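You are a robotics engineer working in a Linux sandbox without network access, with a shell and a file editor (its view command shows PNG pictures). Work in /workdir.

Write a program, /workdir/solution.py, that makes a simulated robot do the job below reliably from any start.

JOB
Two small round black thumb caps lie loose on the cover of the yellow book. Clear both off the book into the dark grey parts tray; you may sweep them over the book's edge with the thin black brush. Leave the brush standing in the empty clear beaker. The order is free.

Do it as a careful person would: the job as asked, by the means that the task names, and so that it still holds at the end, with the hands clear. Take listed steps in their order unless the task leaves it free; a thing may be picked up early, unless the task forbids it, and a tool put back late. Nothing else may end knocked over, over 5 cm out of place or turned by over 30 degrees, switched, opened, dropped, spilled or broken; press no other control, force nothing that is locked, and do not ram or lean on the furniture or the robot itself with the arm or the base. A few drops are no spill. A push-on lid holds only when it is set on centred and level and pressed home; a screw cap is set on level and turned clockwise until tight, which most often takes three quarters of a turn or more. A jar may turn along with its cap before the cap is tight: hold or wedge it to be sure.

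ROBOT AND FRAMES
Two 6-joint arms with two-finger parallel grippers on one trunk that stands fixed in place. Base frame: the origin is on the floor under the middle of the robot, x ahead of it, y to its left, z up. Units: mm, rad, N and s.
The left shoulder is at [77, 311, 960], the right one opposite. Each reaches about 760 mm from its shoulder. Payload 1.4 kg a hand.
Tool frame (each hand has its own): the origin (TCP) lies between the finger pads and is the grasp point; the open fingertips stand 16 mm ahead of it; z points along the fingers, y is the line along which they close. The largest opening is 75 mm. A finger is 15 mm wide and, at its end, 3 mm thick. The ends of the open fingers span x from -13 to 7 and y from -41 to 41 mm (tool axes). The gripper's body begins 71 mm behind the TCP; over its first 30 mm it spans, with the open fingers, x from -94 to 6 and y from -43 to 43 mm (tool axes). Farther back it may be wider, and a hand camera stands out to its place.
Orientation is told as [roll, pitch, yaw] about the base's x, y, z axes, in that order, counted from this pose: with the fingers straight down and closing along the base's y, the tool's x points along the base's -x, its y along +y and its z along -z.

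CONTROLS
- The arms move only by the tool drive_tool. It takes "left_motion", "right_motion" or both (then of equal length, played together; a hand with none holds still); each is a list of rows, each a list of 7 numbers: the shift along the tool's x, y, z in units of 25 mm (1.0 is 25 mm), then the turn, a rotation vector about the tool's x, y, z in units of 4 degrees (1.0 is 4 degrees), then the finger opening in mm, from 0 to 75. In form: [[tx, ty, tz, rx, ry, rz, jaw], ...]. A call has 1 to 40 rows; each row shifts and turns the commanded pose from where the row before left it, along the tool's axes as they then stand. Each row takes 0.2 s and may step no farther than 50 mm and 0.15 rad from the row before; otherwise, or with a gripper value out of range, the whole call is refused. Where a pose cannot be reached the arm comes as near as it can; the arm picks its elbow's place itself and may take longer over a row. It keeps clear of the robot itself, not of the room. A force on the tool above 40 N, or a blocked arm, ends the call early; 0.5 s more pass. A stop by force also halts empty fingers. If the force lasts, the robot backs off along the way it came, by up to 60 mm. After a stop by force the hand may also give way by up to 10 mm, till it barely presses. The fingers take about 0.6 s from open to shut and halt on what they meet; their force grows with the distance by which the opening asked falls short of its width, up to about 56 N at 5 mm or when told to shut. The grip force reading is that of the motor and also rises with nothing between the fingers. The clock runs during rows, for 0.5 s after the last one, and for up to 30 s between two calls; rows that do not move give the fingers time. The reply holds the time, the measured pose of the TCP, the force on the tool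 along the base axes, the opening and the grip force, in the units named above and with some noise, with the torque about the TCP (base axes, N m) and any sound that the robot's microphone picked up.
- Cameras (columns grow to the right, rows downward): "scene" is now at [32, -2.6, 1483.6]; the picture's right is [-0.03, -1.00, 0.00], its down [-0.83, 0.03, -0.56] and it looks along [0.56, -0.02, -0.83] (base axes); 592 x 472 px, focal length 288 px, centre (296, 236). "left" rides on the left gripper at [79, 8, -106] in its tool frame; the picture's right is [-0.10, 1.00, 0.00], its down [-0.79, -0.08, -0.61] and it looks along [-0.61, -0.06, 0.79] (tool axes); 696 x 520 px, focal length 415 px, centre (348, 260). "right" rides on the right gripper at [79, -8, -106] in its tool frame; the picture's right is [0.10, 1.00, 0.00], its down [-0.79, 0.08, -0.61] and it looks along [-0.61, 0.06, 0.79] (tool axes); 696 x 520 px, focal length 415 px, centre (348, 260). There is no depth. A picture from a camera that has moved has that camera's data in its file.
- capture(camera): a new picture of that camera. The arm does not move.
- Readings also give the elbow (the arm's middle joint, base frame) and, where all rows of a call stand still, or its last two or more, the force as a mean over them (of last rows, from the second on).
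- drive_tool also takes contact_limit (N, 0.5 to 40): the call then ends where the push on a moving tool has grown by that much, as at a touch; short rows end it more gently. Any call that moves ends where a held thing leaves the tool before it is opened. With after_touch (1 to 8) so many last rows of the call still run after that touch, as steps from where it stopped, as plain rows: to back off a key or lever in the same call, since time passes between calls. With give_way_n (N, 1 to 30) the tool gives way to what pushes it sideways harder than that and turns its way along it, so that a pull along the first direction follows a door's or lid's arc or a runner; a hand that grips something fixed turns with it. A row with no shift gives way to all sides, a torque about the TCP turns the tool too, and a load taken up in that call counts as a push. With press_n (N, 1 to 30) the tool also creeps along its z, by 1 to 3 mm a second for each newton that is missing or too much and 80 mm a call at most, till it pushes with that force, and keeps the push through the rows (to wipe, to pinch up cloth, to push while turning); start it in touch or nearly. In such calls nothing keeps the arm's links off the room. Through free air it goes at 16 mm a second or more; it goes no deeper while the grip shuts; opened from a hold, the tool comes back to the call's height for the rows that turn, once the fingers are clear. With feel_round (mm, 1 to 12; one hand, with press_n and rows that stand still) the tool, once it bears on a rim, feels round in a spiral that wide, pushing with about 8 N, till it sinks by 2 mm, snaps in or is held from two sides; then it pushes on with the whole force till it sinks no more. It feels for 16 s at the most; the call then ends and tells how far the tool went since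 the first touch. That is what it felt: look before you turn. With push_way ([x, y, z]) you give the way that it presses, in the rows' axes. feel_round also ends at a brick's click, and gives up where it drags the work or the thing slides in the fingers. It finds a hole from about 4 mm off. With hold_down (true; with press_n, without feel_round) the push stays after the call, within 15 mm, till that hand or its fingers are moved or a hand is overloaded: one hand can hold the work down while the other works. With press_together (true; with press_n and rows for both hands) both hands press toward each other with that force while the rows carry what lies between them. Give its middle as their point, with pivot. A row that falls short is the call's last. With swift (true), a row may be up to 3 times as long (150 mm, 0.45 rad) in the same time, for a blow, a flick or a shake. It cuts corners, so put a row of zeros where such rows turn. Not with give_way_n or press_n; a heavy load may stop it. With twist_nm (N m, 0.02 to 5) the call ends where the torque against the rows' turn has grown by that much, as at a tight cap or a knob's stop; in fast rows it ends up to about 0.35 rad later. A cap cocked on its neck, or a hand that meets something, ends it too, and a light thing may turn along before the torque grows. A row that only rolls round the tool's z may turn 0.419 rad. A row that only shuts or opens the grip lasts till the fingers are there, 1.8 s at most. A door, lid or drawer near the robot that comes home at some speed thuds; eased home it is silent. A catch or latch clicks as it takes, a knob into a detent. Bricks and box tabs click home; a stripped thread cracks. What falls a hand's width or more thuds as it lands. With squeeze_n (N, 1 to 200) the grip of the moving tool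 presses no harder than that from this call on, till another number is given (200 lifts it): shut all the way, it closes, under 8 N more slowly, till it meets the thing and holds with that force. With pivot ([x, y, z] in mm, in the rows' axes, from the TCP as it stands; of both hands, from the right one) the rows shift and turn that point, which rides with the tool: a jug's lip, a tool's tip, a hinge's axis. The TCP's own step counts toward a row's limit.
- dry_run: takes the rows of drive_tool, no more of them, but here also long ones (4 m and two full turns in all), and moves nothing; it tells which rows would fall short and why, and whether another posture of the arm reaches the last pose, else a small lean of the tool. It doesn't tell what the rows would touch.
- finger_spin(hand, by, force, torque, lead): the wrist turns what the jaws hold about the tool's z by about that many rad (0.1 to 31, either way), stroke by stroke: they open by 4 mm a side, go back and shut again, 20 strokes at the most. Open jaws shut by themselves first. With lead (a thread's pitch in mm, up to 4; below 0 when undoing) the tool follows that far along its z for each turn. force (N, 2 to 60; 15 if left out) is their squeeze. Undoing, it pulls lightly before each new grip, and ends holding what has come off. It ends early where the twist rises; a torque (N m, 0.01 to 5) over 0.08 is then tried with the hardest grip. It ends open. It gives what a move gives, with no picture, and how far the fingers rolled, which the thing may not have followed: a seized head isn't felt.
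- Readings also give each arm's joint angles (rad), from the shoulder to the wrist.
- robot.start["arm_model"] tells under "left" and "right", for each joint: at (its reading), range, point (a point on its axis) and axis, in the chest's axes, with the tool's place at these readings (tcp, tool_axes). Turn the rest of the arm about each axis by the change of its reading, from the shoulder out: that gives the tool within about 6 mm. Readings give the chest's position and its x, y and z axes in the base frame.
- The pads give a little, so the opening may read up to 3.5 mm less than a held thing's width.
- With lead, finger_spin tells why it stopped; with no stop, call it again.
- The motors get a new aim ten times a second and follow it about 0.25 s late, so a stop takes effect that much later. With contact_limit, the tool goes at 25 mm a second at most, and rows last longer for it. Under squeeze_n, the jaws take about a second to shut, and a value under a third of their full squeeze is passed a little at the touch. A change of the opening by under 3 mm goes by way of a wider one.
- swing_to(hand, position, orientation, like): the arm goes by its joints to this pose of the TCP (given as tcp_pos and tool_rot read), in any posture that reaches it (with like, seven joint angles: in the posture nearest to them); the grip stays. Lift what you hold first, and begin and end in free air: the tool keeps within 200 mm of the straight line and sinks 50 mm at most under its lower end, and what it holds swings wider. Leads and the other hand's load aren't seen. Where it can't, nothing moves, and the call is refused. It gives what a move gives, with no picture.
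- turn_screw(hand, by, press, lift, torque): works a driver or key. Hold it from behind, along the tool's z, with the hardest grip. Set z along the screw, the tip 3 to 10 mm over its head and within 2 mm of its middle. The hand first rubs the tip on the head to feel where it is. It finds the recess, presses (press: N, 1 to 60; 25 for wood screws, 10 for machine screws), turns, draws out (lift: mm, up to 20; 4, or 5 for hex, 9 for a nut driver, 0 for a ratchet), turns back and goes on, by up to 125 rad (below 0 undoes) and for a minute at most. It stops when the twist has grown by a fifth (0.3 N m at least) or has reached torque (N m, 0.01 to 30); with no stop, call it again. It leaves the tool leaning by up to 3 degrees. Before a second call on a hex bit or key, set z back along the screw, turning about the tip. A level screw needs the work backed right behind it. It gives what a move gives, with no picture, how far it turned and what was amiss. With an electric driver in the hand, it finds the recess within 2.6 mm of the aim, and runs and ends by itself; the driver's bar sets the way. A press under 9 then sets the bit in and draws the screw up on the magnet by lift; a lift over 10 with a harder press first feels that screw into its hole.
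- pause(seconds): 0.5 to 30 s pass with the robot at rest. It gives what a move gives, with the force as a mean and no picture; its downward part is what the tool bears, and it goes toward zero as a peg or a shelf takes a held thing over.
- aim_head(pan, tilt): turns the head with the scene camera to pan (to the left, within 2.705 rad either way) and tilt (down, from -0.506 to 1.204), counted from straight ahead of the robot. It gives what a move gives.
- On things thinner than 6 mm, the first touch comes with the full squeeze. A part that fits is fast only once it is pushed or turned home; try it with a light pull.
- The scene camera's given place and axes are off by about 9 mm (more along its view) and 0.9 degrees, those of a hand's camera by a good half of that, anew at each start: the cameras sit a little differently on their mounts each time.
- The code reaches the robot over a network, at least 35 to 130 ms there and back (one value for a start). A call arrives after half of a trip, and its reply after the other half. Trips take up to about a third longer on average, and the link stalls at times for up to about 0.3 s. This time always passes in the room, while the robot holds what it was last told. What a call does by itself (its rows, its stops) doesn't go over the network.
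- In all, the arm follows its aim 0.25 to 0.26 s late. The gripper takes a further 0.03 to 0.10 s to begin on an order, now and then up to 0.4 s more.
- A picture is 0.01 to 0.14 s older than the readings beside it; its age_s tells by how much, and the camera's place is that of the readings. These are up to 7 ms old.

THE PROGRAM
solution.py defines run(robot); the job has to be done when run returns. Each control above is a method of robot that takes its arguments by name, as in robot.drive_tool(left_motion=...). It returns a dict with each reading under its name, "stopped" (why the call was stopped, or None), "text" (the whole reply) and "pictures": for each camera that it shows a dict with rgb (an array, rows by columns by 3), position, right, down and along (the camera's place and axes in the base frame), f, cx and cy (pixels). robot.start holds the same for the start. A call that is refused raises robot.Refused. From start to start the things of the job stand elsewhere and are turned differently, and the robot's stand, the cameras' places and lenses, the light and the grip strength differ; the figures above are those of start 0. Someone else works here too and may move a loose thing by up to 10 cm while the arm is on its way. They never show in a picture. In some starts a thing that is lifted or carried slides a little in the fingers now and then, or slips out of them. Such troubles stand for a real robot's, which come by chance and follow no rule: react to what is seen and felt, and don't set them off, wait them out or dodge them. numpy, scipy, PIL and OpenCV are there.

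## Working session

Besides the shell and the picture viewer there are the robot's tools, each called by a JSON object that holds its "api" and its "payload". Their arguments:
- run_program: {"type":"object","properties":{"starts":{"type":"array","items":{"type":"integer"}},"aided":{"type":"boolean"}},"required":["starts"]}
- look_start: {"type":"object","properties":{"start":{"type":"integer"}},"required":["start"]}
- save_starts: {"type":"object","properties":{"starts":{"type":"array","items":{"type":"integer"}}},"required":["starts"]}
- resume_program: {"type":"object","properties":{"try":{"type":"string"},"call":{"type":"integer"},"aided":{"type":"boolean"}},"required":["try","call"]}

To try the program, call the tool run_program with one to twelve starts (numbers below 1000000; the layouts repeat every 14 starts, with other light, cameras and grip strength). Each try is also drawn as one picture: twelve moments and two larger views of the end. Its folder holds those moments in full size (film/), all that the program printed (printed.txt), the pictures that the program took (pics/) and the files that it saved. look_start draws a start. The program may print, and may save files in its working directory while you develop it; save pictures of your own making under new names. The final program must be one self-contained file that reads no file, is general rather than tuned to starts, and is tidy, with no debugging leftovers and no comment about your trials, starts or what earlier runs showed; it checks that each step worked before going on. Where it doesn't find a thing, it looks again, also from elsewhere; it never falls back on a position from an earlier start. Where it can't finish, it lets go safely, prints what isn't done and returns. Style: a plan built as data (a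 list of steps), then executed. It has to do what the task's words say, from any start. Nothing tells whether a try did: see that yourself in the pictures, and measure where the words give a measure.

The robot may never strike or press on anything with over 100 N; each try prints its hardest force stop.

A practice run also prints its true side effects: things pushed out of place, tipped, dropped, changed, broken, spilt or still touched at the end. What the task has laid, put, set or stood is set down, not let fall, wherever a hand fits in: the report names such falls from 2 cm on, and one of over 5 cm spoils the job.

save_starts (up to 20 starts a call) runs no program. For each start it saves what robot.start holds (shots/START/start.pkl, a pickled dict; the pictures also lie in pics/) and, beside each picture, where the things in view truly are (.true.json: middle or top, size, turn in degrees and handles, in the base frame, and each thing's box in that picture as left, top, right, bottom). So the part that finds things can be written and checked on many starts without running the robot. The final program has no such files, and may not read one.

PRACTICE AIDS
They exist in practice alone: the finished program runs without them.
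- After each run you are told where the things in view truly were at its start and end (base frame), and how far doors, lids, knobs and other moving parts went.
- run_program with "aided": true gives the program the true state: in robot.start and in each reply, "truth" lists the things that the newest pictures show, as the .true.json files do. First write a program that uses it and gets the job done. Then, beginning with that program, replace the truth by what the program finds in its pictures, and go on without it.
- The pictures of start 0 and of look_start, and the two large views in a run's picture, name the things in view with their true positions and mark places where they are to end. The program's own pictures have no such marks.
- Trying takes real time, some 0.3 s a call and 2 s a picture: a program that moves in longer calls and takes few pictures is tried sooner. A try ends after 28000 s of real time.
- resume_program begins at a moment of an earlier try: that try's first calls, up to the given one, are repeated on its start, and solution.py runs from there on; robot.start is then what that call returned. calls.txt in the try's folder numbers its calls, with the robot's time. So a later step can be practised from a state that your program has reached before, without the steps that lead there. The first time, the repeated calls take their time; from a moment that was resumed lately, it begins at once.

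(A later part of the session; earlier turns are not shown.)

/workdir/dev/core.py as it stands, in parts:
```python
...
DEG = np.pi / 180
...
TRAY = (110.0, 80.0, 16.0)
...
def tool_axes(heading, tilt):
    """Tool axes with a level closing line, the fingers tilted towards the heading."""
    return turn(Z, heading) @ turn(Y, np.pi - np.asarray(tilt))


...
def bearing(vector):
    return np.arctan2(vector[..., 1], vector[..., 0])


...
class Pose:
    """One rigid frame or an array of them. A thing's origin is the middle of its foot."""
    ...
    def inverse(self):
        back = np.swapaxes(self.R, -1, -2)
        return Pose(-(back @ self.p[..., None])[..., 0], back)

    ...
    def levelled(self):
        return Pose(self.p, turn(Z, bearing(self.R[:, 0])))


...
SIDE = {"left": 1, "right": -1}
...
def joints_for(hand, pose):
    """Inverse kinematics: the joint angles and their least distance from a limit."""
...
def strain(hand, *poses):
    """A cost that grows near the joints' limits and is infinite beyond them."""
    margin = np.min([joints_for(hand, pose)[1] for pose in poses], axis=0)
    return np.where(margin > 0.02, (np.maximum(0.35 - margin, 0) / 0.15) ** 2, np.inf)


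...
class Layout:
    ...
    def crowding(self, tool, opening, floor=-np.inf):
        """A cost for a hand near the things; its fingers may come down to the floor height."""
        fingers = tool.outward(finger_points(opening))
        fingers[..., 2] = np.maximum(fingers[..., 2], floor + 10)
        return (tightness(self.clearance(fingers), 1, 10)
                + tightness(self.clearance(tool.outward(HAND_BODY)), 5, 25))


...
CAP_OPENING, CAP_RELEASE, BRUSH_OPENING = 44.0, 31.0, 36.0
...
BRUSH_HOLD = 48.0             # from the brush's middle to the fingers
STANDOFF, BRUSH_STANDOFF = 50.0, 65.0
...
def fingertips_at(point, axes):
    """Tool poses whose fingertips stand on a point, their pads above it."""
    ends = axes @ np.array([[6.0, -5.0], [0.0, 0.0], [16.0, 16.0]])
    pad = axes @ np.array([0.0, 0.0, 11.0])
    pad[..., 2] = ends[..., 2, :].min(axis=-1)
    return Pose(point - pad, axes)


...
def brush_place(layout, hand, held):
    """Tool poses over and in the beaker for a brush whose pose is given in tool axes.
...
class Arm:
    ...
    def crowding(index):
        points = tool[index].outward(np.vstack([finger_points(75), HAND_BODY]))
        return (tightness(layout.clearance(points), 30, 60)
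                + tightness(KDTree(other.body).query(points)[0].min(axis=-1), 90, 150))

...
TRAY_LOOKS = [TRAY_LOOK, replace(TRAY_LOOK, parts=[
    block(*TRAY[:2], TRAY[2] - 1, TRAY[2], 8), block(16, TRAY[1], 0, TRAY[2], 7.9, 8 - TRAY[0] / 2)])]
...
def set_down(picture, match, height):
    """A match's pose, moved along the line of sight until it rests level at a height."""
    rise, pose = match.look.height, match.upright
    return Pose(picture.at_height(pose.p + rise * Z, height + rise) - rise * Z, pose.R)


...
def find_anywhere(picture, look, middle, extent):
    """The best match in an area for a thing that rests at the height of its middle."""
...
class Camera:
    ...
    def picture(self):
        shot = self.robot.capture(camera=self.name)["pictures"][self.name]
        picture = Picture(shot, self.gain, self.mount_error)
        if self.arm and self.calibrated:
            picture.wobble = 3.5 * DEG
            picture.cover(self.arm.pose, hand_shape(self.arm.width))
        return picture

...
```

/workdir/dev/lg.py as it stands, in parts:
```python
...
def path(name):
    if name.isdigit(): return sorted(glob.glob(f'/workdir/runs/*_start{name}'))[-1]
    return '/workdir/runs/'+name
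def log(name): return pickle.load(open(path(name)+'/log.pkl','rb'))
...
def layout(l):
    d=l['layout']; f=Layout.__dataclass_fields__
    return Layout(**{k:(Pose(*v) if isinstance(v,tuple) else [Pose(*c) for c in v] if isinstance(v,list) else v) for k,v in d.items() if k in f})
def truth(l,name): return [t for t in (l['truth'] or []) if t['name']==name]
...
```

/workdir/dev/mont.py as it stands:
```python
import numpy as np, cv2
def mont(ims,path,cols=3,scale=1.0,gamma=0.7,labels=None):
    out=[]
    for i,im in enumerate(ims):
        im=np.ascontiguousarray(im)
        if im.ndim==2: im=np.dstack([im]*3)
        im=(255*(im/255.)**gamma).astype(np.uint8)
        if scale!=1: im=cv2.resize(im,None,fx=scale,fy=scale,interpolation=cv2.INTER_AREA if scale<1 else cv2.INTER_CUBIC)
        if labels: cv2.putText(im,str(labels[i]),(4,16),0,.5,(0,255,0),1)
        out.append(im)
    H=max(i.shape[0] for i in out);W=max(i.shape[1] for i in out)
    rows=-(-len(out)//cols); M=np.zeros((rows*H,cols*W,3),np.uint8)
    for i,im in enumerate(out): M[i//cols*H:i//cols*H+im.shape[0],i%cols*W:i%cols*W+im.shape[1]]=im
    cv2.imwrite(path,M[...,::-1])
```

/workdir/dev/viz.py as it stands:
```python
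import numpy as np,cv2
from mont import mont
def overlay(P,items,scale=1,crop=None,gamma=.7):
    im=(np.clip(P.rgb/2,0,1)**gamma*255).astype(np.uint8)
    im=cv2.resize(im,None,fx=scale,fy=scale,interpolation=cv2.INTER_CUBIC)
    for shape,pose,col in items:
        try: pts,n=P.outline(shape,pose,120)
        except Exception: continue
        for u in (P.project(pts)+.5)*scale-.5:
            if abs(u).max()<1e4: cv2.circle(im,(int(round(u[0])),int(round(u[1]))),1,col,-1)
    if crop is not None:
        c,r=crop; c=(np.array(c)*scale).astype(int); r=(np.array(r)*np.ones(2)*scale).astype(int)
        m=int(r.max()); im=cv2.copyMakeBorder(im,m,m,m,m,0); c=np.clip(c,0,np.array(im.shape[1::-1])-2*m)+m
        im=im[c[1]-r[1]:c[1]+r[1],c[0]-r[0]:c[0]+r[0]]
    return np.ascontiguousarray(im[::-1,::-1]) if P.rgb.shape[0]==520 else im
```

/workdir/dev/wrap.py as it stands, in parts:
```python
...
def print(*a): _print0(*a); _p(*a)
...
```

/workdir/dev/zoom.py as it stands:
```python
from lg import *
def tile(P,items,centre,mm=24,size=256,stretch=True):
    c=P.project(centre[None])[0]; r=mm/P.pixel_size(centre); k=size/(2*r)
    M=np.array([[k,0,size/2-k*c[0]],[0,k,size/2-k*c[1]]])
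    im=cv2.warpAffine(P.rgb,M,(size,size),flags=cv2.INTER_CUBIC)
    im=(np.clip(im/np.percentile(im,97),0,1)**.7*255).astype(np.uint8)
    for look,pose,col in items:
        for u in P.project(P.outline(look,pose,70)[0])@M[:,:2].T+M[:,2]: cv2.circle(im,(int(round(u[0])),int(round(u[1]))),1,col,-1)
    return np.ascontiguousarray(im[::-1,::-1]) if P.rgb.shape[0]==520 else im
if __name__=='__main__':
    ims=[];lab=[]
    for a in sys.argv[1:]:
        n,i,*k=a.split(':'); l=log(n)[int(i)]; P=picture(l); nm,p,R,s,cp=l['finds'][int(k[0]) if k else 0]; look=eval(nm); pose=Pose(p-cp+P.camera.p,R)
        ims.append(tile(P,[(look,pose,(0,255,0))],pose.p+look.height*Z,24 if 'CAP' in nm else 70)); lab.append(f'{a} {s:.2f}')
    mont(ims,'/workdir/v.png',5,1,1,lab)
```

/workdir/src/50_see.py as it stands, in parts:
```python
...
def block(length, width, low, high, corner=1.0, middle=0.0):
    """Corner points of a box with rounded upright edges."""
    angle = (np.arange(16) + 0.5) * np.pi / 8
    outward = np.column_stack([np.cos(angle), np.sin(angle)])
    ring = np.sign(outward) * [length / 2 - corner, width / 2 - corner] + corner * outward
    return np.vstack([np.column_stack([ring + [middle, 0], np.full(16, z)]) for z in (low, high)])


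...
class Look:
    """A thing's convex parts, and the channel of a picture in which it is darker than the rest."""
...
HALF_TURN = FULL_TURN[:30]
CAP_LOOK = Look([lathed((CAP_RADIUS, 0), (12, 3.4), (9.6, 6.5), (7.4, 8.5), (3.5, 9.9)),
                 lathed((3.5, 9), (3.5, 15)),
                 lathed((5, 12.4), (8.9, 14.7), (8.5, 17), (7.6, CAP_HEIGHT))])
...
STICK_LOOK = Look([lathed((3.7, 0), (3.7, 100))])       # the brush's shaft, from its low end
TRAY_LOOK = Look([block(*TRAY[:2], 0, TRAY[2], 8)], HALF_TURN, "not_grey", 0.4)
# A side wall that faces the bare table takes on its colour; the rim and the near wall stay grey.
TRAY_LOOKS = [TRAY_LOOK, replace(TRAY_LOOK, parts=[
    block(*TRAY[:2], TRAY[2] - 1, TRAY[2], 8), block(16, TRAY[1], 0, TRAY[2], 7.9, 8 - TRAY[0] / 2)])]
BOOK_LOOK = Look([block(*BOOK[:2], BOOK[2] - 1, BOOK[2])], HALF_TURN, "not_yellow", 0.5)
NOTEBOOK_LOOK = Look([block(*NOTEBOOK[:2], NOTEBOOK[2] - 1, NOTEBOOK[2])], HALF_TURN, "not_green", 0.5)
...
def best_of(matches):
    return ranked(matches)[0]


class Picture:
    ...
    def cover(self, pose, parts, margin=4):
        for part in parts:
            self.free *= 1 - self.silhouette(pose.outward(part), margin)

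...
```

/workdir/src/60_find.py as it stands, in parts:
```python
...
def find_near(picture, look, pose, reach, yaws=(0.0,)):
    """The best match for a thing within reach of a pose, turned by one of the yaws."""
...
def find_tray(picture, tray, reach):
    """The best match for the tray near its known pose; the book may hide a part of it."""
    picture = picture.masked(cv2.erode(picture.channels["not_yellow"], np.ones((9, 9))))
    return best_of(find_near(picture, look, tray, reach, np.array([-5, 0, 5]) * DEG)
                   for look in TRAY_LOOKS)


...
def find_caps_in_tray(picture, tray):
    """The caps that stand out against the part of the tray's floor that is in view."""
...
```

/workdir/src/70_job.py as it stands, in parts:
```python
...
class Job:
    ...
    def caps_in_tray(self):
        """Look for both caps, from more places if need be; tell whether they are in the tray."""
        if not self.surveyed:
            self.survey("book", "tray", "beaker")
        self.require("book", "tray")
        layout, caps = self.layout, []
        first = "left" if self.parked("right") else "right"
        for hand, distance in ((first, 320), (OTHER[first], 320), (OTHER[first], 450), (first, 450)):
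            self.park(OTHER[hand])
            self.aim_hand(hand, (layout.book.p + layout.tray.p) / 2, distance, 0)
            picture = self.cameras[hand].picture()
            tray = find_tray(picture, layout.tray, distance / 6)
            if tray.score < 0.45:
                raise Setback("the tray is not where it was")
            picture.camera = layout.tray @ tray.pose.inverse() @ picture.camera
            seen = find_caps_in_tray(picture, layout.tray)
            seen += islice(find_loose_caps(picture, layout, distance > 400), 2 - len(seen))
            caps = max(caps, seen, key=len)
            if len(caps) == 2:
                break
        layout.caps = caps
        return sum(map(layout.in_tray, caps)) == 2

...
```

```bash
cd /workdir && cat > dev/t_tray2.py <<'E'
from zoom import *
import glob
for d in sorted(glob.glob('/workdir/runs/01[0-9]_*')):
    n=os.path.basename(d)
    if not os.path.exists(d+'/log.pkl'): continue
    k=0
    for i,l in enumerate(log(n)):
        if l['tag']=='survey' and l['cam']=='scene' and k<2:
            k+=1
            P=picture(l); t=truth(l,'grey parts tray')
            if not t: continue
            t=np.r_[t[0]['top'][:2],763]
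            r=[]
            for look in TRAY_LOOKS:
                m=find_anywhere(P,look,t+[-46,98,0],(210,210)); p=set_down(P,m,763)
                r.append(f'{m.score:.2f} {(p.p-t)[:2]} {bearing(p.R[:,0])/DEG:.0f}')
            print(n,i,*r,sep='  |  ')
E
./py dev/t_tray2.py
```

```text
011_start0  |  3  |  0.83 [-1.9  2. ] 0  |  0.78 [-1.8  2.5] 0
011_start0  |  15  |  0.85 [-2.7  1.9] -0  |  0.80 [-2.6  2.4] -0
012_start0  |  3  |  0.84 [-1.6  1.9] 0  |  0.79 [-1.6  2.5] 0
012_start0  |  7  |  0.84 [-1.9  2. ] 0  |  0.79 [-2.1  2. ] 0
012_start1  |  3  |  0.82 [-8.9  8.1] -1  |  0.77 [-9.2  7.3] -1
012_start1  |  19  |  0.79 [-10.    7.9] 1  |  0.76 [-10.2   7.3] 2
012_start3  |  3  |  0.83 [-3.5 10.8] 0  |  0.79 [-3.7 10.7] 0
012_start3  |  14  |  0.84 [-3.4 11. ] 0  |  0.79 [-3.5 10.9] 0
012_start6  |  3  |  0.83 [-14.5  -1.4] -2  |  0.77 [-14.7  -1.9] -2
012_start6  |  12  |  0.83 [-15.3  -1.8] -2  |  0.78 [-15.4  -2.6] -2
013_start0  |  3  |  0.83 [-5.2 -3.1] -1  |  0.83 [-5.5 -3.2] -0
013_start0  |  6  |  0.86 [ 1.  -3.6] -0  |  0.81 [ 0.8 -3.6] -0
013_start11  |  3  |  0.84 [21.2 -7.8] -1  |  0.79 [20.8 -7.8] -1
013_start11  |  15  |  0.84 [20.4 -8.5] -1  |  0.80 [19.9 -8.8] -1
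013_start4  |  3  |  0.86 [2.5 0.2] -0  |  0.82 [ 2.3 -0. ] -0
013_start4  |  15  |  0.86 [ 1.6 -0.8] -0  |  0.83 [ 1.5 -0.8] -0
013_start9  |  3  |  0.82 [-18.2  -3.5] -0  |  0.79 [-18.3  -3.5] 0
013_start9  |  16  |  0.83 [-18.4  -3.4] -1  |  0.82 [-18.5  -3.4] -0
```

```bash
cd /workdir && python3 - <<'E'
import re
def sub(f,a,b):
    s=open(f).read(); assert s.count(a)==1,(f,a,s.count(a)); open(f,'w').write(s.replace(a,b))
sub('src/50_see.py','''TRAY_LOOK = Look([block(*TRAY[:2], 0, TRAY[2], 8)], HALF_TURN, "not_grey", 0.4)
# A side wall that faces the bare table takes on its colour; the rim and the near wall stay grey.
TRAY_LOOKS = [TRAY_LOOK, replace(TRAY_LOOK, parts=[
    block(*TRAY[:2], TRAY[2] - 1, TRAY[2], 8), block(16, TRAY[1], 0, TRAY[2], 7.9, 8 - TRAY[0] / 2)])]
''','''# A side wall that faces the bare table takes on its colour; the rim and the near wall stay grey.
TRAY_LOOK = Look([block(*TRAY[:2], TRAY[2] - 1, TRAY[2], 8),
                  block(16, TRAY[1], 0, TRAY[2], 7.9, 8 - TRAY[0] / 2)], HALF_TURN, "not_grey", 0.4)
''')
sub('src/60_find.py','''    return best_of(find_near(picture, look, tray, reach, np.array([-5, 0, 5]) * DEG)
                   for look in TRAY_LOOKS)
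''','''    return find_near(picture, TRAY_LOOK, tray, reach, np.array([-5, 0, 5]) * DEG)
''')
sub('src/70_job.py','''            seen = find_caps_in_tray(picture, layout.tray)
''','''            seen = find_caps_in_tray(picture, layout.tray)
            for cap in seen:
                picture.cover(cap, CAP_LOOK.parts)
''')
E
./mkdev
```

```text
(no output)
```

{"api": "run_program", "payload": {"starts": [40,41,30,33,35,36,38,43], "aided": true}}

```text
start 40: the program ran to its end; ended at 260 s after 106 calls; force stops 0; side effects: none; picture: runs/014_start40/film.png
truly, at the start (base frame, mm): thumb cap middle [533.0, 43.0, 794.0], turned -114.0 degrees; grey parts tray top [630.0, -24.0, 764.0], turned 0.0 degrees; thumb cap middle [648.0, 121.0, 794.0], turned 118.0 degrees; antistatic brush middle [549.0, -309.0, 758.0], turned -116.0 degrees; beaker top [591.0, -158.0, 754.0], turned 110.0 degrees; paperback middle [584.0, 74.0, 774.0], turned 170.0 degrees; lab beaker middle [592.0, -160.0, 797.0], turned 110.0 degrees; notebook middle [600.0, 50.0, 756.0], turned 0.0 degrees; parts tray middle [630.0, -24.0, 771.0], turned 0.0 degrees
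truly, at the end (base frame, mm): thumb cap middle [649.0, -19.0, 773.0], turned -123.0 degrees; grey parts tray top [631.0, -23.0, 764.0], turned 0.0 degrees; thumb cap middle [610.0, -27.0, 773.0], turned 114.0 degrees; antistatic brush middle [579.0, -175.0, 815.0], turned -155.0 degrees; beaker top [591.0, -158.0, 754.0], turned 110.0 degrees
truly, parts that move: thumb stick turns from 0 (shut) to 20 (open) degrees: -0 at the start, -0 to -0 on the way, -0 at the end; ribbon cable turns from 0 (shut) to 50 (open) degrees: 0.1 at the start, 0.1 to 0.1 on the way, 0.1 at the end; thumb stick turns from 0 (shut) to 20 (open) degrees: -0 at the start, -0 to -0 on the way, -0 at the end; ribbon loop turns from 0 (shut) to 50 (open) degrees: -0 at the start, -0 to -0 on the way, -0 at the end; flex contact pad turns from 0 (shut) to 50 (open) degrees: 1.5 at the start, 1.5 to 1.5 on the way, 1.5 at the end; thumb stick turns from 0 (shut) to 20 (open) degrees: -0 at the start, -0 to -0 on the way, -0 at the end; tweezer leg turns from 0 (shut) to 4 (open) degrees: -0 at the start, -0 to -0 on the way, -0 at the end; flex tail turns from 0 (shut) to 50 (open) degrees: -0 at the start, -0 to -0 on the way, -0 at the end
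Setback on the way to 'brush standing in the beaker': no hand can take the brush to its place
Done: cameras calibrated
Done: both thumb caps in the tray
Done: brush standing in the beaker
Done: hands clear

start 41: the program ran to its end; ended at 201 s after 88 calls; force stops 0; side effects: none; picture: runs/014_start41/film.png
truly, at the start (base frame, mm): thumb cap middle [593.0, 113.0, 794.0], turned -168.0 degrees; grey parts tray top [630.0, 26.0, 764.0], turned 0.0 degrees; thumb cap middle [640.0, 130.0, 794.0], turned -29.0 degrees; antistatic brush middle [578.0, -74.0, 758.0], turned -167.0 degrees; lab beaker middle [614.0, -278.0, 797.0], turned -130.0 degrees; parts tray middle [630.0, 26.0, 771.0], turned 0.0 degrees; paperback middle [584.0, 124.0, 774.0], turned 171.0 degrees; notebook middle [600.0, 100.0, 756.0], turned 0.0 degrees
truly, at the end (base frame, mm): thumb cap middle [607.0, 34.0, 773.0], turned -156.0 degrees; grey parts tray top [630.0, 26.0, 764.0], turned 0.0 degrees; thumb cap middle [642.0, 21.0, 773.0], turned -8.0 degrees; antistatic brush middle [617.0, -266.0, 820.0], turned 75.0 degrees; beaker top [608.0, -275.0, 754.0], turned -131.0 degrees; lab beaker middle [609.0, -274.0, 797.0], turned -131.0 degrees
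truly, parts that move: thumb stick turns from 0 (shut) to 20 (open) degrees: -0 at the start, -0 to -0 on the way, -0 at the end; thumb stick turns from 0 (shut) to 20 (open) degrees: -0 at the start, -0 to -0 on the way, -0 at the end; tweezer leg turns from 0 (shut) to 4 (open) degrees: -0 at the start, -0 to -0 on the way, -0 at the end; ribbon cable turns from 0 (shut) to 50 (open) degrees: 0.1 at the start, 0.1 to 0.1 on the way, 0.1 at the end; ribbon loop turns from 0 (shut) to 50 (open) degrees: -0 at the start, -0 to -0 on the way, -0 at the end; flex contact pad turns from 0 (shut) to 50 (open) degrees: 1.5 at the start, 1.5 to 1.5 on the way, 1.5 at the end; flex tail turns from 0 (shut) to 50 (open) degrees: -0 at the start, -0 to -0 on the way, -0 at the end; flex cable turns from 0 (shut) to 50 (open) degrees: -0 at the start, -0 to -0 on the way, -0 at the end
Done: cameras calibrated
Done: both thumb caps in the tray
Done: brush standing in the beaker
Done: hands clear

start 30: the program ran to its end; ended at 309 s after 123 calls; force stops 0; side effects: none; picture: runs/014_start30/film.png
truly, at the start (base frame, mm): thumb cap middle [622.0, 102.0, 794.0], turned 179.0 degrees; grey parts tray top [680.0, 27.0, 764.0], turned 0.0 degrees; thumb cap middle [593.0, 148.0, 794.0], turned -34.0 degrees; antistatic brush middle [671.0, -112.0, 758.0], turned 174.0 degrees; beaker top [618.0, -259.0, 754.0], turned -179.0 degrees; paperback middle [634.0, 124.0, 774.0], turned 170.0 degrees; notebook middle [650.0, 100.0, 756.0], turned 0.0 degrees; lab beaker middle [620.0, -259.0, 797.0], turned -179.0 degrees; parts tray middle [680.0, 27.0, 771.0], turned 0.0 degrees
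truly, at the end (base frame, mm): thumb cap middle [648.0, 35.0, 773.0], turned -176.0 degrees; grey parts tray top [681.0, 26.0, 764.0], turned 0.0 degrees; thumb cap middle [678.0, 19.0, 773.0], turned -24.0 degrees; antistatic brush middle [635.0, -247.0, 815.0], turned 64.0 degrees; beaker top [618.0, -259.0, 754.0], turned -179.0 degrees; lab beaker middle [620.0, -259.0, 797.0], turned -179.0 degrees
truly, parts that move: thumb stick turns from 0 (shut) to 20 (open) degrees: -0 at the start, -0 to -0 on the way, -0 at the end; thumb stick turns from 0 (shut) to 20 (open) degrees: -0 at the start, -0 to -0 on the way, -0 at the end; ribbon loop turns from 0 (shut) to 50 (open) degrees: -0 at the start, -0 to -0 on the way, -0 at the end; flex contact pad turns from 0 (shut) to 50 (open) degrees: 1.5 at the start, 1.5 to 1.5 on the way, 1.5 at the end; ribbon cable turns from 0 (shut) to 50 (open) degrees: 0.1 at the start, 0.1 to 0.1 on the way, 0.1 at the end; flex tail turns from 0 (shut) to 50 (open) degrees: -0 at the start, -0 to -0 on the way, -0 at the end; flex cable turns from 0 (shut) to 50 (open) degrees: -0 at the start, -0 to -0 on the way, -0 at the end; swivel cap turns from 0 (shut) to 360 (open) degrees: -0 at the start, -0 to -0 on the way, -0 at the end
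Setback on the way to 'brush standing in the beaker': the right arm cannot reach
Done: cameras calibrated
Done: both thumb caps in the tray
Done: brush standing in the beaker
Done: hands clear

start 33: the program ran to its end; ended at 474 s after 214 calls; force stops 0; side effects: none; picture: runs/014_start33/film.png
truly, at the start (base frame, mm): thumb cap middle [514.0, 191.0, 794.0], turned -167.0 degrees; grey parts tray top [630.0, 76.0, 764.0], turned 0.0 degrees; thumb cap middle [626.0, 211.0, 794.0], turned 39.0 degrees; antistatic brush middle [598.0, -94.0, 758.0], turned -105.0 degrees; parts tray middle [630.0, 76.0, 771.0], turned 0.0 degrees; lab beaker middle [706.0, -253.0, 797.0], turned 179.0 degrees
truly, at the end (base frame, mm): thumb cap middle [647.0, 63.0, 773.0], turned -176.0 degrees; grey parts tray top [630.0, 76.0, 764.0], turned 0.0 degrees; thumb cap middle [606.0, 73.0, 773.0], turned 43.0 degrees; antistatic brush middle [696.0, -271.0, 815.0], turned -107.0 degrees; beaker top [704.0, -253.0, 754.0], turned 179.0 degrees
truly, parts that move: thumb stick turns from 0 (shut) to 20 (open) degrees: -0 at the start, -0 to -0 on the way, -0 at the end; ribbon cable turns from 0 (shut) to 50 (open) degrees: 0.1 at the start, 0.1 to 0.1 on the way, 0.1 at the end; thumb stick turns from 0 (shut) to 20 (open) degrees: -0 at the start, -0 to -0 on the way, -0 at the end; ribbon loop turns from 0 (shut) to 50 (open) degrees: -0 at the start, -0 to -0 on the way, -0 at the end; flex contact pad turns from 0 (shut) to 50 (open) degrees: 1.5 at the start, 1.5 to 1.5 on the way, 1.5 at the end; flex tail turns from 0 (shut) to 50 (open) degrees: -0 at the start, -0 to -0 on the way, -0 at the end; tweezer leg turns from 0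 (shut) to 4 (open) degrees: -0 at the start, -0 to -0 on the way, -0 at the end; thumb stick turns from 0 (shut) to 20 (open) degrees: -0 at the start, -0 to -0 on the way, -0 at the end
Setback on the way to 'both thumb caps in the tray': the cap is not where it was
Setback on the way to 'brush standing in the beaker': the beaker cannot be reached
Setback on the way to 'brush standing in the beaker': the beaker cannot be reached
Setback on the way to 'brush standing in the beaker': the beaker cannot be reached
Setback on the way to 'brush standing in the beaker': the beaker cannot be reached
Done: cameras calibrated
Done: both thumb caps in the tray
Done: brush standing in the beaker
Done: hands clear

start 35: the program ran to its end; ended at 218 s after 103 calls; force stops 0; side effects: none; picture: runs/014_start35/film.png
truly, at the start (base frame, mm): thumb cap middle [465.0, 177.0, 794.0], turned 18.0 degrees; grey parts tray top [580.0, 77.0, 764.0], turned 0.0 degrees; thumb cap middle [536.0, 144.0, 794.0], turned -75.0 degrees; antistatic brush middle [496.0, -135.0, 758.0], turned 40.0 degrees; beaker top [634.0, -50.0, 754.0], turned 74.0 degrees; paperback middle [534.0, 174.0, 774.0], turned 172.0 degrees; notebook middle [550.0, 150.0, 756.0], turned 0.0 degrees; parts tray middle [580.0, 77.0, 771.0], turned 0.0 degrees; lab beaker middle [634.0, -52.0, 797.0], turned 74.0 degrees; thumb stick middle [726.0, 80.0, 782.0], turned to -0.0 degrees (shut 0.0, open 20.0)
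truly, at the end (base frame, mm): thumb cap middle [560.0, 67.0, 773.0], turned 12.0 degrees; grey parts tray top [580.0, 76.0, 764.0], turned 0.0 degrees; thumb cap middle [608.0, 75.0, 773.0], turned -83.0 degrees; antistatic brush middle [625.0, -68.0, 819.0], turned 63.0 degrees; beaker top [634.0, -50.0, 754.0], turned 74.0 degrees; paperback middle [534.0, 174.0, 774.0], turned 171.0 degrees
truly, parts that move: thumb stick turns from 0 (shut) to 20 (open) degrees: -0 at the start, -0 to -0 on the way, -0 at the end; thumb stick turns from 0 (shut) to 20 (open) degrees: -0 at the start, -0 to -0 on the way, -0 at the end; thumb stick turns from 0 (shut) to 20 (open) degrees: -0 at the start, -0 to -0 on the way, -0 at the end; flex tail turns from 0 (shut) to 50 (open) degrees: -0 at the start, -0 to -0 on the way, -0 at the end; ribbon cable turns from 0 (shut) to 50 (open) degrees: 0.1 at the start, 0.1 to 0.1 on the way, 0.1 at the end; ribbon loop turns from 0 (shut) to 50 (open) degrees: -0 at the start, -0 to -0 on the way, -0 at the end; flex contact pad turns from 0 (shut) to 50 (open) degrees: 1.5 at the start, 1.5 to 1.5 on the way, 1.5 at the end; flex cable turns from 0 (shut) to 50 (open) degrees: -0 at the start, -0 to -0 on the way, -0 at the end
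Setback on the way to 'both thumb caps in the tray': the cap is not where it was
Done: cameras calibrated
Done: both thumb caps in the tray
Done: brush standing in the beaker
Done: hands clear

start 36: the program ran to its end; ended at 318 s after 131 calls; force stops 0; side effects: none; picture: runs/014_start36/film.png
truly, at the start (base frame, mm): thumb cap middle [465.0, 191.0, 794.0], turned -164.0 degrees; grey parts tray top [580.0, 76.0, 764.0], turned 0.0 degrees; thumb cap middle [590.0, 167.0, 794.0], turned -60.0 degrees; antistatic brush middle [492.0, -197.0, 758.0], turned 83.0 degrees; beaker top [577.0, -128.0, 754.0], turned 142.0 degrees; paperback middle [534.0, 174.0, 774.0], turned 170.0 degrees; notebook middle [550.0, 150.0, 756.0], turned 0.0 degrees; lab beaker middle [578.0, -129.0, 797.0], turned 142.0 degrees; parts tray middle [580.0, 76.0, 771.0], turned 0.0 degrees
truly, at the end (base frame, mm): thumb cap middle [598.0, 63.0, 773.0], turned -172.0 degrees; grey parts tray top [580.0, 76.0, 764.0], turned 0.0 degrees; thumb cap middle [560.0, 73.0, 773.0], turned -69.0 degrees; antistatic brush middle [586.0, -156.0, 819.0], turned 50.0 degrees; beaker top [594.0, -133.0, 754.0], turned 141.0 degrees; paperback middle [534.0, 174.0, 774.0], turned 171.0 degrees
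truly, parts that move: thumb stick turns from 0 (shut) to 20 (open) degrees: -0 at the start, -0 to -0 on the way, -0 at the end; ribbon cable turns from 0 (shut) to 50 (open) degrees: 0.1 at the start, 0.1 to 0.1 on the way, 0.1 at the end; thumb stick turns from 0 (shut) to 20 (open) degrees: -0 at the start, -0 to -0 on the way, -0 at the end; ribbon loop turns from 0 (shut) to 50 (open) degrees: -0 at the start, -0 to -0 on the way, -0 at the end; flex contact pad turns from 0 (shut) to 50 (open) degrees: 1.5 at the start, 1.5 to 1.5 on the way, 1.5 at the end; flex tail turns from 0 (shut) to 50 (open) degrees: -0 at the start, -0 to -0 on the way, -0 at the end; tweezer leg turns from 0 (shut) to 4 (open) degrees: -0 at the start, -0 to -0 on the way, -0 at the end; swivel cap turns from 0 (shut) to 360 (open) degrees: -0 at the start, -0 to -0 on the way, -0 at the end
Setback on the way to 'both thumb caps in the tray': the cap is not where it was
Setback on the way to 'brush standing in the beaker': the fingers missed
Setback on the way to 'brush standing in the beaker': no hand can take the brush to its place
Done: cameras calibrated
Done: both thumb caps in the tray
Done: brush standing in the beaker
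Done: hands clear

start 38: the program ran to its end; ended at 256 s after 105 calls; force stops 0; side effects: none; picture: runs/014_start38/film.png
truly, at the start (base frame, mm): thumb cap middle [500.0, 89.0, 794.0], turned 60.0 degrees; grey parts tray top [580.0, 26.0, 764.0], turned 0.0 degrees; thumb cap middle [570.0, 118.0, 794.0], turned 167.0 degrees; antistatic brush middle [476.0, -147.0, 758.0], turned 163.0 degrees; beaker top [595.0, -203.0, 754.0], turned -176.0 degrees; paperback middle [534.0, 124.0, 774.0], turned 172.0 degrees; notebook middle [550.0, 100.0, 756.0], turned 0.0 degrees; lab beaker middle [597.0, -203.0, 797.0], turned -176.0 degrees; parts tray middle [580.0, 26.0, 771.0], turned 0.0 degrees
truly, at the end (base frame, mm): thumb cap middle [599.0, 20.0, 773.0], turned 60.0 degrees; grey parts tray top [581.0, 26.0, 764.0], turned 0.0 degrees; thumb cap middle [559.0, 25.0, 773.0], turned 158.0 degrees; antistatic brush middle [583.0, -218.0, 815.0], turned -128.0 degrees; beaker top [595.0, -203.0, 754.0], turned -176.0 degrees
truly, parts that move: thumb stick turns from 0 (shut) to 20 (open) degrees: -0 at the start, -0 to -0 on the way, -0 at the end; ribbon cable turns from 0 (shut) to 50 (open) degrees: 0.1 at the start, 0.1 to 0.1 on the way, 0.1 at the end; thumb stick turns from 0 (shut) to 20 (open) degrees: -0 at the start, -0 to -0 on the way, -0 at the end; ribbon loop turns from 0 (shut) to 50 (open) degrees: -0 at the start, -0 to -0 on the way, -0 at the end; flex contact pad turns from 0 (shut) to 50 (open) degrees: 1.5 at the start, 1.5 to 1.5 on the way, 1.5 at the end; tweezer leg turns from 0 (shut) to 4 (open) degrees: -0 at the start, -0 to -0 on the way, -0 at the end; swivel cap turns from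 0 (shut) to 360 (open) degrees: -0 at the start, -0 to -0 on the way, -0 at the end; thumb stick turns from 0 (shut) to 20 (open) degrees: -0 at the start, -0 to -0 on the way, -0 at the end
Setback on the way to 'brush standing in the beaker': no hand can take the brush to its place
Done: cameras calibrated
Done: both thumb caps in the tray
Done: brush standing in the beaker
Done: hands clear

start 43: the program ran to its end; ended at 312 s after 158 calls; force stops 0; side effects: none; picture: runs/014_start43/film.png
truly, at the start (base frame, mm): thumb cap middle [636.0, 226.0, 794.0], turned 77.0 degrees; grey parts tray top [630.0, 76.0, 764.0], turned 0.0 degrees; thumb cap middle [585.0, 133.0, 794.0], turned 49.0 degrees; antistatic brush middle [532.0, -89.0, 758.0], turned -157.0 degrees; beaker top [638.0, -258.0, 754.0], turned -98.0 degrees
truly, at the end (base frame, mm): thumb cap middle [647.0, 67.0, 773.0], turned 67.0 degrees; grey parts tray top [630.0, 76.0, 764.0], turned 0.0 degrees; thumb cap middle [608.0, 74.0, 773.0], turned 46.0 degrees; antistatic brush middle [619.0, -272.0, 815.0], turned -92.0 degrees; beaker top [638.0, -258.0, 754.0], turned -98.0 degrees
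truly, parts that move: thumb stick turns from 0 (shut) to 20 (open) degrees: -0 at the start, -0 to -0 on the way, -0 at the end; ribbon cable turns from 0 (shut) to 50 (open) degrees: 0.1 at the start, 0.1 to 0.1 on the way, 0.1 at the end; ribbon loop turns from 0 (shut) to 50 (open) degrees: -0 at the start, -0 to -0 on the way, -0 at the end; thumb stick turns from 0 (shut) to 20 (open) degrees: -0 at the start, -0 to -0 on the way, -0 at the end; flex contact pad turns from 0 (shut) to 50 (open) degrees: 1.5 at the start, 1.5 to 1.5 on the way, 1.5 at the end; flex tail turns from 0 (shut) to 50 (open) degrees: -0 at the start, -0 to -0 on the way, -0 at the end; tweezer leg turns from 0 (shut) to 4 (open) degrees: -0 at the start, -0 to -0 on the way, -0 at the end; thumb stick turns from 0 (shut) to 20 (open) degrees: -0 at the start, -0 to -0 on the way, -0 at the end
Setback on the way to 'both thumb caps in the tray': the cap is not where it was
Setback on the way to 'brush standing in the beaker': stopped in row 14 (right hand): the held thing left the tool; the commanded pose is now the measured one
Done: cameras calibrated
Done: both thumb caps in the tray
Done: brush standing in the beaker
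Done: hands clear
```

```bash
cd /workdir && for s in 40 38 ; do echo == $s; ./py dev/tr.py $s 14 24; done; echo == 33; ./py dev/tr.py 33 18 42; echo == 30; ./py dev/tr.py 30 15 32
```

```text
== 40
14 #48 caps_in_tr l <649,-19,764 610,-27,764> T.74(636,-38,776) IN1.00(610,-35,778) IN1.00(651,-28,778)
   -> True
15 #51 survey s <> G.82(592,-163,759) b.85(564,-322,739) Bk.92 T.82(650,-28,749) N.33
16 #52 brush_in_b s <549,-309,758^0> G.82(610,-168,739) st.65(657,-177,720)
17 #54 brush_in_b r <549,-309,758^0> G.69(591,-166,741) st.14(600,-176,752)
18 #57 brush_in_b l <549,-309,758^0> G.76(598,-185,767) st.20(629,-172,769)
19 #60 take_brush r <549,-309,758^0> b0.93(546,-314,748)
   Setback on the way to 'brush standing in the beaker': no hand can take the brush to its place
   [137s #60] recover
20 #63 survey s <> G.78(611,-166,741) b.90(550,-310,762) Bk.91 T.82(625,-24,784) N.31
21 #64 brush_in_b s <549,-309,758^0> G.76(595,-162,758) st.34(584,-189,765)
22 #66 brush_in_b r <549,-309,758^0> G.76(591,-166,741) st.16(600,-172,753)
23 #69 brush_in_b l <549,-309,758^0> G.73(599,-186,766) st.21(639,-182,766)
24 #72 take_brush r <549,-309,758^0> b0.93(544,-313,747)
== 38
14 #46 caps_in_tr l <599,20,764 559,25,764> T.75(585,29,762) IN1.00(563,24,766) IN1.00(603,17,766)
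   -> True
15 #49 survey s <> G.69(601,-205,755) b.88(489,-156,732) Bk.92 T.82(591,21,748) N.30
16 #50 brush_in_b s <476,-147,758^0> G.68(596,-204,763) st.46(591,-206,808)
17 #52 brush_in_b r <476,-147,758^0> G.67(599,-201,746) st.25(598,-168,748)
18 #55 brush_in_b l <476,-147,758^0> G.60(599,-202,755) st.14(617,-186,757)
19 #58 take_brush r <476,-147,758^0> b0.92(474,-147,749)
   Setback on the way to 'brush standing in the beaker': no hand can take the brush to its place
   [127s #58] recover
20 #61 survey s <> G.67(615,-207,740) b.88(493,-153,731) Bk.90 T.80(598,24,744) N.24
21 #62 brush_in_b s <476,-147,758^0> G.66(610,-205,745) st.24(582,-164,797)
22 #64 brush_in_b r <476,-147,758^0> G.64(598,-201,746) st.29(571,-178,763)
23 #67 brush_in_b l <476,-147,758^0> G.55(601,-204,754) st.19(610,-182,762)
24 #70 take_brush r <476,-147,758^0> b0.91(474,-148,750)
== 33
18 #66 caps_in_tr l <647,63,764 606,73,764> T.76(635,82,761) IN1.00(606,70,762) IN1.00(646,65,762)
   -> True
19 #69 survey s <> G.60(709,-253,733) b.85(597,-93,732) Bk.90 T.82(630,81,745) N.25
20 #70 brush_in_b s <598,-94,758^0> G.65(709,-253,734) st.23(730,-255,734)
21 #72 take_brush r <598,-94,758^0> b0.85(599,-88,752)
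22 #74 take_brush r <598,-94,758^0> b0.83(597,-100,759)
   width 12.8 right tool [ 588.2 -132.   768.6] tilt 45 cost 2.8
   Setback on the way to 'brush standing in the beaker': the beaker cannot be reached
   [157s #80] recover
   [157s #80] put_back
   [164s #84] release
23 #91 survey s <> G.42(704,-245,744) b.87(607,-85,730) Bk.92 T.81(636,89,748) N.28
24 #92 brush_in_b s <600,-94,758^0> G.46(700,-245,748) st.16(743,-226,728)
25 #94 take_brush r <600,-94,758^0> b0.91(600,-87,752)
26 #96 take_brush r <600,-94,758^0> b0.81(600,-98,758)
   width 12.9 right tool [ 592.8 -135.1  769.6] tilt 41 cost 3.4
27 #112 sight_brus s <687,-251,954^89> b0.53(763,-249,1002) G.27(794,-274,848)
28 #113 sight_brus l <687,-251,954^89> b0.51(754,-292,1018) G.69(712,-254,754)
   -> (array([ 30.8, -20.2,  57.1]), 36)
   Setback on the way to 'brush standing in the beaker': the beaker cannot be reached
   [231s #113] recover
   [231s #113] put_back
   [252s #120] release
29 #127 survey s <> G.49(711,-253,738) b.85(612,-90,730) Bk.91 T.79(633,84,746) N.25
30 #128 brush_in_b s <608,-94,758^0> G.49(710,-253,738) st.19(723,-231,743)
31 #130 take_brush r <608,-94,758^0> b0.90(608,-87,753)
32 #132 take_brush r <608,-94,758^0> b0.68(608,-97,757)
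   width 12.8 right tool [ 600.2 -135.5  768.6] tilt 45 cost 3.0
   Setback on the way to 'brush standing in the beaker': the beaker cannot be reached
   [296s #139] recover
   [296s #139] put_back
   [304s #143] release
33 #150 survey s <> G.56(702,-243,743) b.85(613,-87,731) Bk.90 T.80(621,84,761) N.29
34 #151 brush_in_b s <611,-92,758^0> G.52(690,-241,756) st.16(727,-232,739)
35 #153 take_brush r <611,-92,758^0> b0.89(611,-86,753)
36 #155 take_brush r <611,-92,758^0> b0.81(610,-97,758)
   width 12.8 right tool [ 605.6 -131.3  768.7] tilt 46 cost 3.0
   Setback on the way to 'brush standing in the beaker': the beaker cannot be reached
   [348s #162] recover
   [348s #162] put_back
   [356s #166] release
37 #173 survey s <> G.60(701,-249,742) b.85(617,-90,730) Bk.90 T.79(630,81,746) N.25
38 #174 brush_in_b s <617,-91,758^0> G.60(706,-253,736) st.21(736,-242,728)
39 #176 take_brush r <617,-91,758^0> b0.89(618,-84,753)
40 #178 take_brush r <617,-91,758^0> b0.67(619,-90,757)
   width 12.9 right tool [ 613.  -141.8  769. ] tilt 16 cost 2.3
41 #196 sight_brus s <706,-257,937^90> b0.50(683,-238,947) G.60(693,-248,748)
42 #197 sight_brus l <706,-257,937^90> b0.81(727,-240,935) G.69(709,-254,750)
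   -> (array([ 1.7,  3.8, -3.5]), 4)
== 30
15 #52 survey s <> G.73(625,-256,746) b.90(695,-111,729) Bk.88 T.77(703,30,746) N.28
16 #53 brush_in_b s <671,-112,758^0> G.75(636,-261,736) st.19(656,-240,738)
17 #55 take_brush r <671,-112,758^0> b0.78(680,-98,751) b1.78(679,-97,752) b2.57(675,-116,758) b3.61(674,-112,752)
18 #57 take_brush r <671,-112,758^0> b1.53(697,-105,726)
   width 12.8 right tool [ 605.6 -101.4  770.8] tilt 41 cost 0.5
19 #68 sight_brus s <591,-256,921^85> b1.53(565,-227,964) G.69(624,-255,747)
20 #69 sight_brus l <591,-256,921^85> b1.69(602,-247,907) G.51(615,-241,742)
   -> (array([-27.9,  12. , -10.3]), 0)
21 #75 sight_brus s <621,-268,934^86> b1.49(657,-304,1002) G.03(660,-362,820)
22 #76 sight_brus l <621,-268,934^86> b1.66(630,-258,921) G.65(618,-248,738)
   -> (array([-8.3,  6.9, -3.1]), 0)
   Setback on the way to 'brush standing in the beaker': the right arm cannot reach
   [168s #76] recover
   [168s #76] put_back
   [191s #81] release
23 #88 survey s <> G.81(631,-257,735) b.89(663,-101,768) Bk.88 T.80(698,32,747) N.26
24 #89 brush_in_b s <675,-111,758^0> G.79(637,-261,728) st.25(630,-228,727)
25 #91 take_brush r <675,-111,758^0> b0.80(682,-104,758)
26 #93 take_brush r <675,-111,758^0> b0.89(672,-106,762)
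   width 12.8 right tool [ 636.7 -103.7  770.8] tilt 35 cost 0.4
27 #105 sight_brus s <615,-250,949^82> b0.59(614,-234,944) G.76(620,-251,747)
28 #106 sight_brus l <615,-250,949^82> b0.70(610,-231,935) G.65(618,-251,732)
   -> (array([1.8, 1.8, 2.8]), -2)
29 #108 sight_brus s <616,-256,840^82> b0.64(637,-248,824) G.45(630,-258,736)
30 #109 sight_brus l <616,-256,840^82> b0.67(612,-235,827) G.52(622,-256,731)
   -> (array([5.9, 2.7, 0.3]), -1)
   [269s #110] release
31 #117 survey s <> G.57(632,-255,735) b.77(688,-267,750) Bk.86 T.81(700,32,744) N.24
32 #118 brush_in_b s <635,-247,815^115> G.61(631,-255,736) st.79(639,-279,728)
```

```bash
cd /workdir && cat > dev/t_bg.py <<'E'
from lg import *
np.set_printoptions(precision=2)
for a in sys.argv[1:]:
    n,i=a.split(':'); l=log(n)[int(i)]; L=layout(l); nm,p,R,s,cp=max(l['finds'],key=lambda f:f[3])
    brush=Pose(L.brush.p,Pose(p,R).levelled().R); L=replace(L,brush=None)
    print(a,'brush',brush.p,bearing(brush.R[:,0])/DEG,'beaker',L.beaker.p,L.beaker_filled)
    out=[]
    for hand, end, facing, tilt in product(SIDE, (-1, 1), (-1, 1), np.arange(-15, 46, 10) * DEG):
        way = end * brush.R[:, 0]
        tool = fingertips_at(brush.p + BRUSH_HOLD * way, tool_axes(bearing(facing * way), tilt))
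        a,b=strain(hand, tool, tool + BRUSH_STANDOFF * Z), L.crowding(tool, BRUSH_OPENING, brush.p[2])
        if not np.isfinite(a+b): continue
        over,inside,c=brush_place(L,hand,tool.inverse()@brush)
        out.append((a+b+c+1-end,f'{hand} end{end} f{facing} t{tilt/DEG:.0f} strain {a:.1f} crowd {b:.1f} place {c:.1f} (strain {strain(hand,over,inside):.1f} crowd {L.crowding(inside,BRUSH_OPENING):.1f}) j {joints_for(hand,inside)[0]}'))
    for c,s in sorted(out)[:8]: print(f'  {c:.1f}',s)
E
./py dev/t_bg.py 33:21 40:19 38:19 30:17
```

```text
33:21 brush [584.35 -89.74 750.  ] -104.8016638207029 beaker [ 689.78 -246.14  750.  ] False
  2.8 right end1 f-1 t45 strain 0.0 crowd 0.0 place 2.8 (strain 0.7 crowd 0.4) j [-0.18  1.13  0.96  0.56  0.74  1.83]
  3.0 right end1 f-1 t35 strain 0.0 crowd 0.0 place 3.0 (strain 0.8 crowd 0.6) j [-0.17  1.15  0.92  0.57  0.74  1.82]
  4.1 right end1 f1 t-15 strain 4.0 crowd 0.0 place 0.0 (strain 0.0 crowd 0.0) j [-0.15  1.    1.31 -0.33  0.58 -0.32]
  5.1 right end1 f-1 t25 strain 0.5 crowd 0.0 place 4.7 (strain 2.3 crowd 1.5) j [-0.21  1.34  0.75  0.51  0.41  1.93]
  inf right end-1 f1 t45 strain 0.0 crowd 0.0 place inf (strain inf crowd inf) j [ 0.12  1.66  1.15 -2.03  1.69 -0.05]
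40:19 brush [ 556.35 -317.62  750.  ] -114.54550498934202 beaker [ 598.34 -163.49  750.  ] True
  inf right end-1 f-1 t-15 strain 1.7 crowd 2.4 place inf (strain inf crowd inf) j [ 0.19  1.75  0.38 -3.44  1.4  -0.1 ]
  inf right end-1 f1 t35 strain 0.0 crowd 0.2 place inf (strain inf crowd inf) j [ 0.36  1.39  1.8  -2.26  1.89 -0.17]
  inf right end-1 f1 t45 strain 0.0 crowd 0.0 place inf (strain inf crowd inf) j [ 0.35  1.55  1.56 -2.37  1.85 -0.22]
  inf right end1 f-1 t-15 strain 4.3 crowd 0.0 place inf (strain inf crowd inf) j [ 0.19  1.75  0.38 -3.44  1.4  -0.1 ]
  inf right end1 f-1 t-5 strain 0.6 crowd 0.0 place inf (strain inf crowd inf) j [ 0.19  1.7   0.38 -3.56  1.39 -0.07]
  inf right end1 f-1 t15 strain 0.0 crowd 0.0 place inf (strain 1.1 crowd inf) j [-0.07  1.09  1.2   0.52  0.39  1.83]
  inf right end1 f-1 t25 strain 0.0 crowd 0.0 place inf (strain 0.3 crowd inf) j [-0.08  1.09  1.12  0.69  0.47  1.78]
  inf right end1 f-1 t35 strain 0.0 crowd 0.0 place inf (strain 0.3 crowd inf) j [-0.07  1.05  1.09  0.79  0.61  1.75]
38:19 brush [ 479.   -152.79  750.  ] 160.86982158152506 beaker [ 599.57 -206.11  750.  ] True
  inf left end-1 f1 t45 strain 4.5 crowd 1.9 place inf (strain inf crowd inf) j [ 0.93  1.91  0.38 -1.72  2.15 -0.78]
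  inf left end1 f-1 t25 strain 3.3 crowd 0.0 place inf (strain inf crowd inf) j [0.62 1.52 0.38 2.3  1.04 0.33]
  inf left end1 f-1 t35 strain 0.0 crowd 0.0 place inf (strain inf crowd inf) j [0.62 1.48 0.38 2.16 1.1  0.43]
  inf left end1 f-1 t45 strain 0.0 crowd 0.0 place inf (strain inf crowd inf) j [0.63 1.43 0.38 2.02 1.17 0.51]
  inf right end-1 f1 t45 strain 0.0 crowd 1.9 place inf (strain inf crowd inf) j [ 0.25  1.54  1.63 -2.4   1.78 -0.14]
  inf right end1 f-1 t-15 strain 1.5 crowd 2.1 place inf (strain inf crowd inf) j [ 0.13  1.75  0.38 -3.44  1.45 -0.09]
  inf right end1 f-1 t-5 strain 0.0 crowd 0.0 place inf (strain 4.6 crowd inf) j [-0.13  1.25  1.    0.68  0.23  1.73]
  inf right end1 f-1 t15 strain 0.0 crowd 0.0 place inf (strain 0.5 crowd inf) j [-0.14  1.12  1.1   0.74  0.44  1.61]
30:17 brush [ 678.41 -107.94  750.  ] 175.57184176547577 beaker [ 622.8 -254.9  750. ] False
  0.5 right end1 f-1 t45 strain 0.0 crowd 0.0 place 0.5 (strain 0.2 crowd 0.0) j [-0.22  0.97  1.17  0.73  0.76  1.77]
  0.7 right end1 f-1 t35 strain 0.2 crowd 0.0 place 0.5 (strain 0.2 crowd 0.0) j [-0.26  1.08  1.13  0.67  0.52  1.77]
```

```bash
cd /workdir && cat dev/t_sb.py; ./py dev/t_sb.py 33:27 33:28 30:19 30:20 30:21 30:22 33:41 33:42
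```

```text
from zoom import *
ims=[];lab=[]
for a in sys.argv[1:]:
    n,i=a.split(':'); l=log(n)[int(i)]; P=picture(l); items=[(eval(nm),Pose(p,R),(0,255,0)) for nm,p,R,s,cp in l['finds'] if nm]
    g=[it for it in items if it[0] is BEAKER_LOOK]
    ims.append(tile(P,items,(g[0][1].p if g else layout(l).beaker.p)+(130 if 'sight' in l['tag'] or 'stand' in l['tag'] else 70)*Z,150,320)); lab.append(a+' '+' '.join('%.2f'%f[3] for f in l['finds']))
mont(ims,'/workdir/v.png',4,1,1,lab)
```

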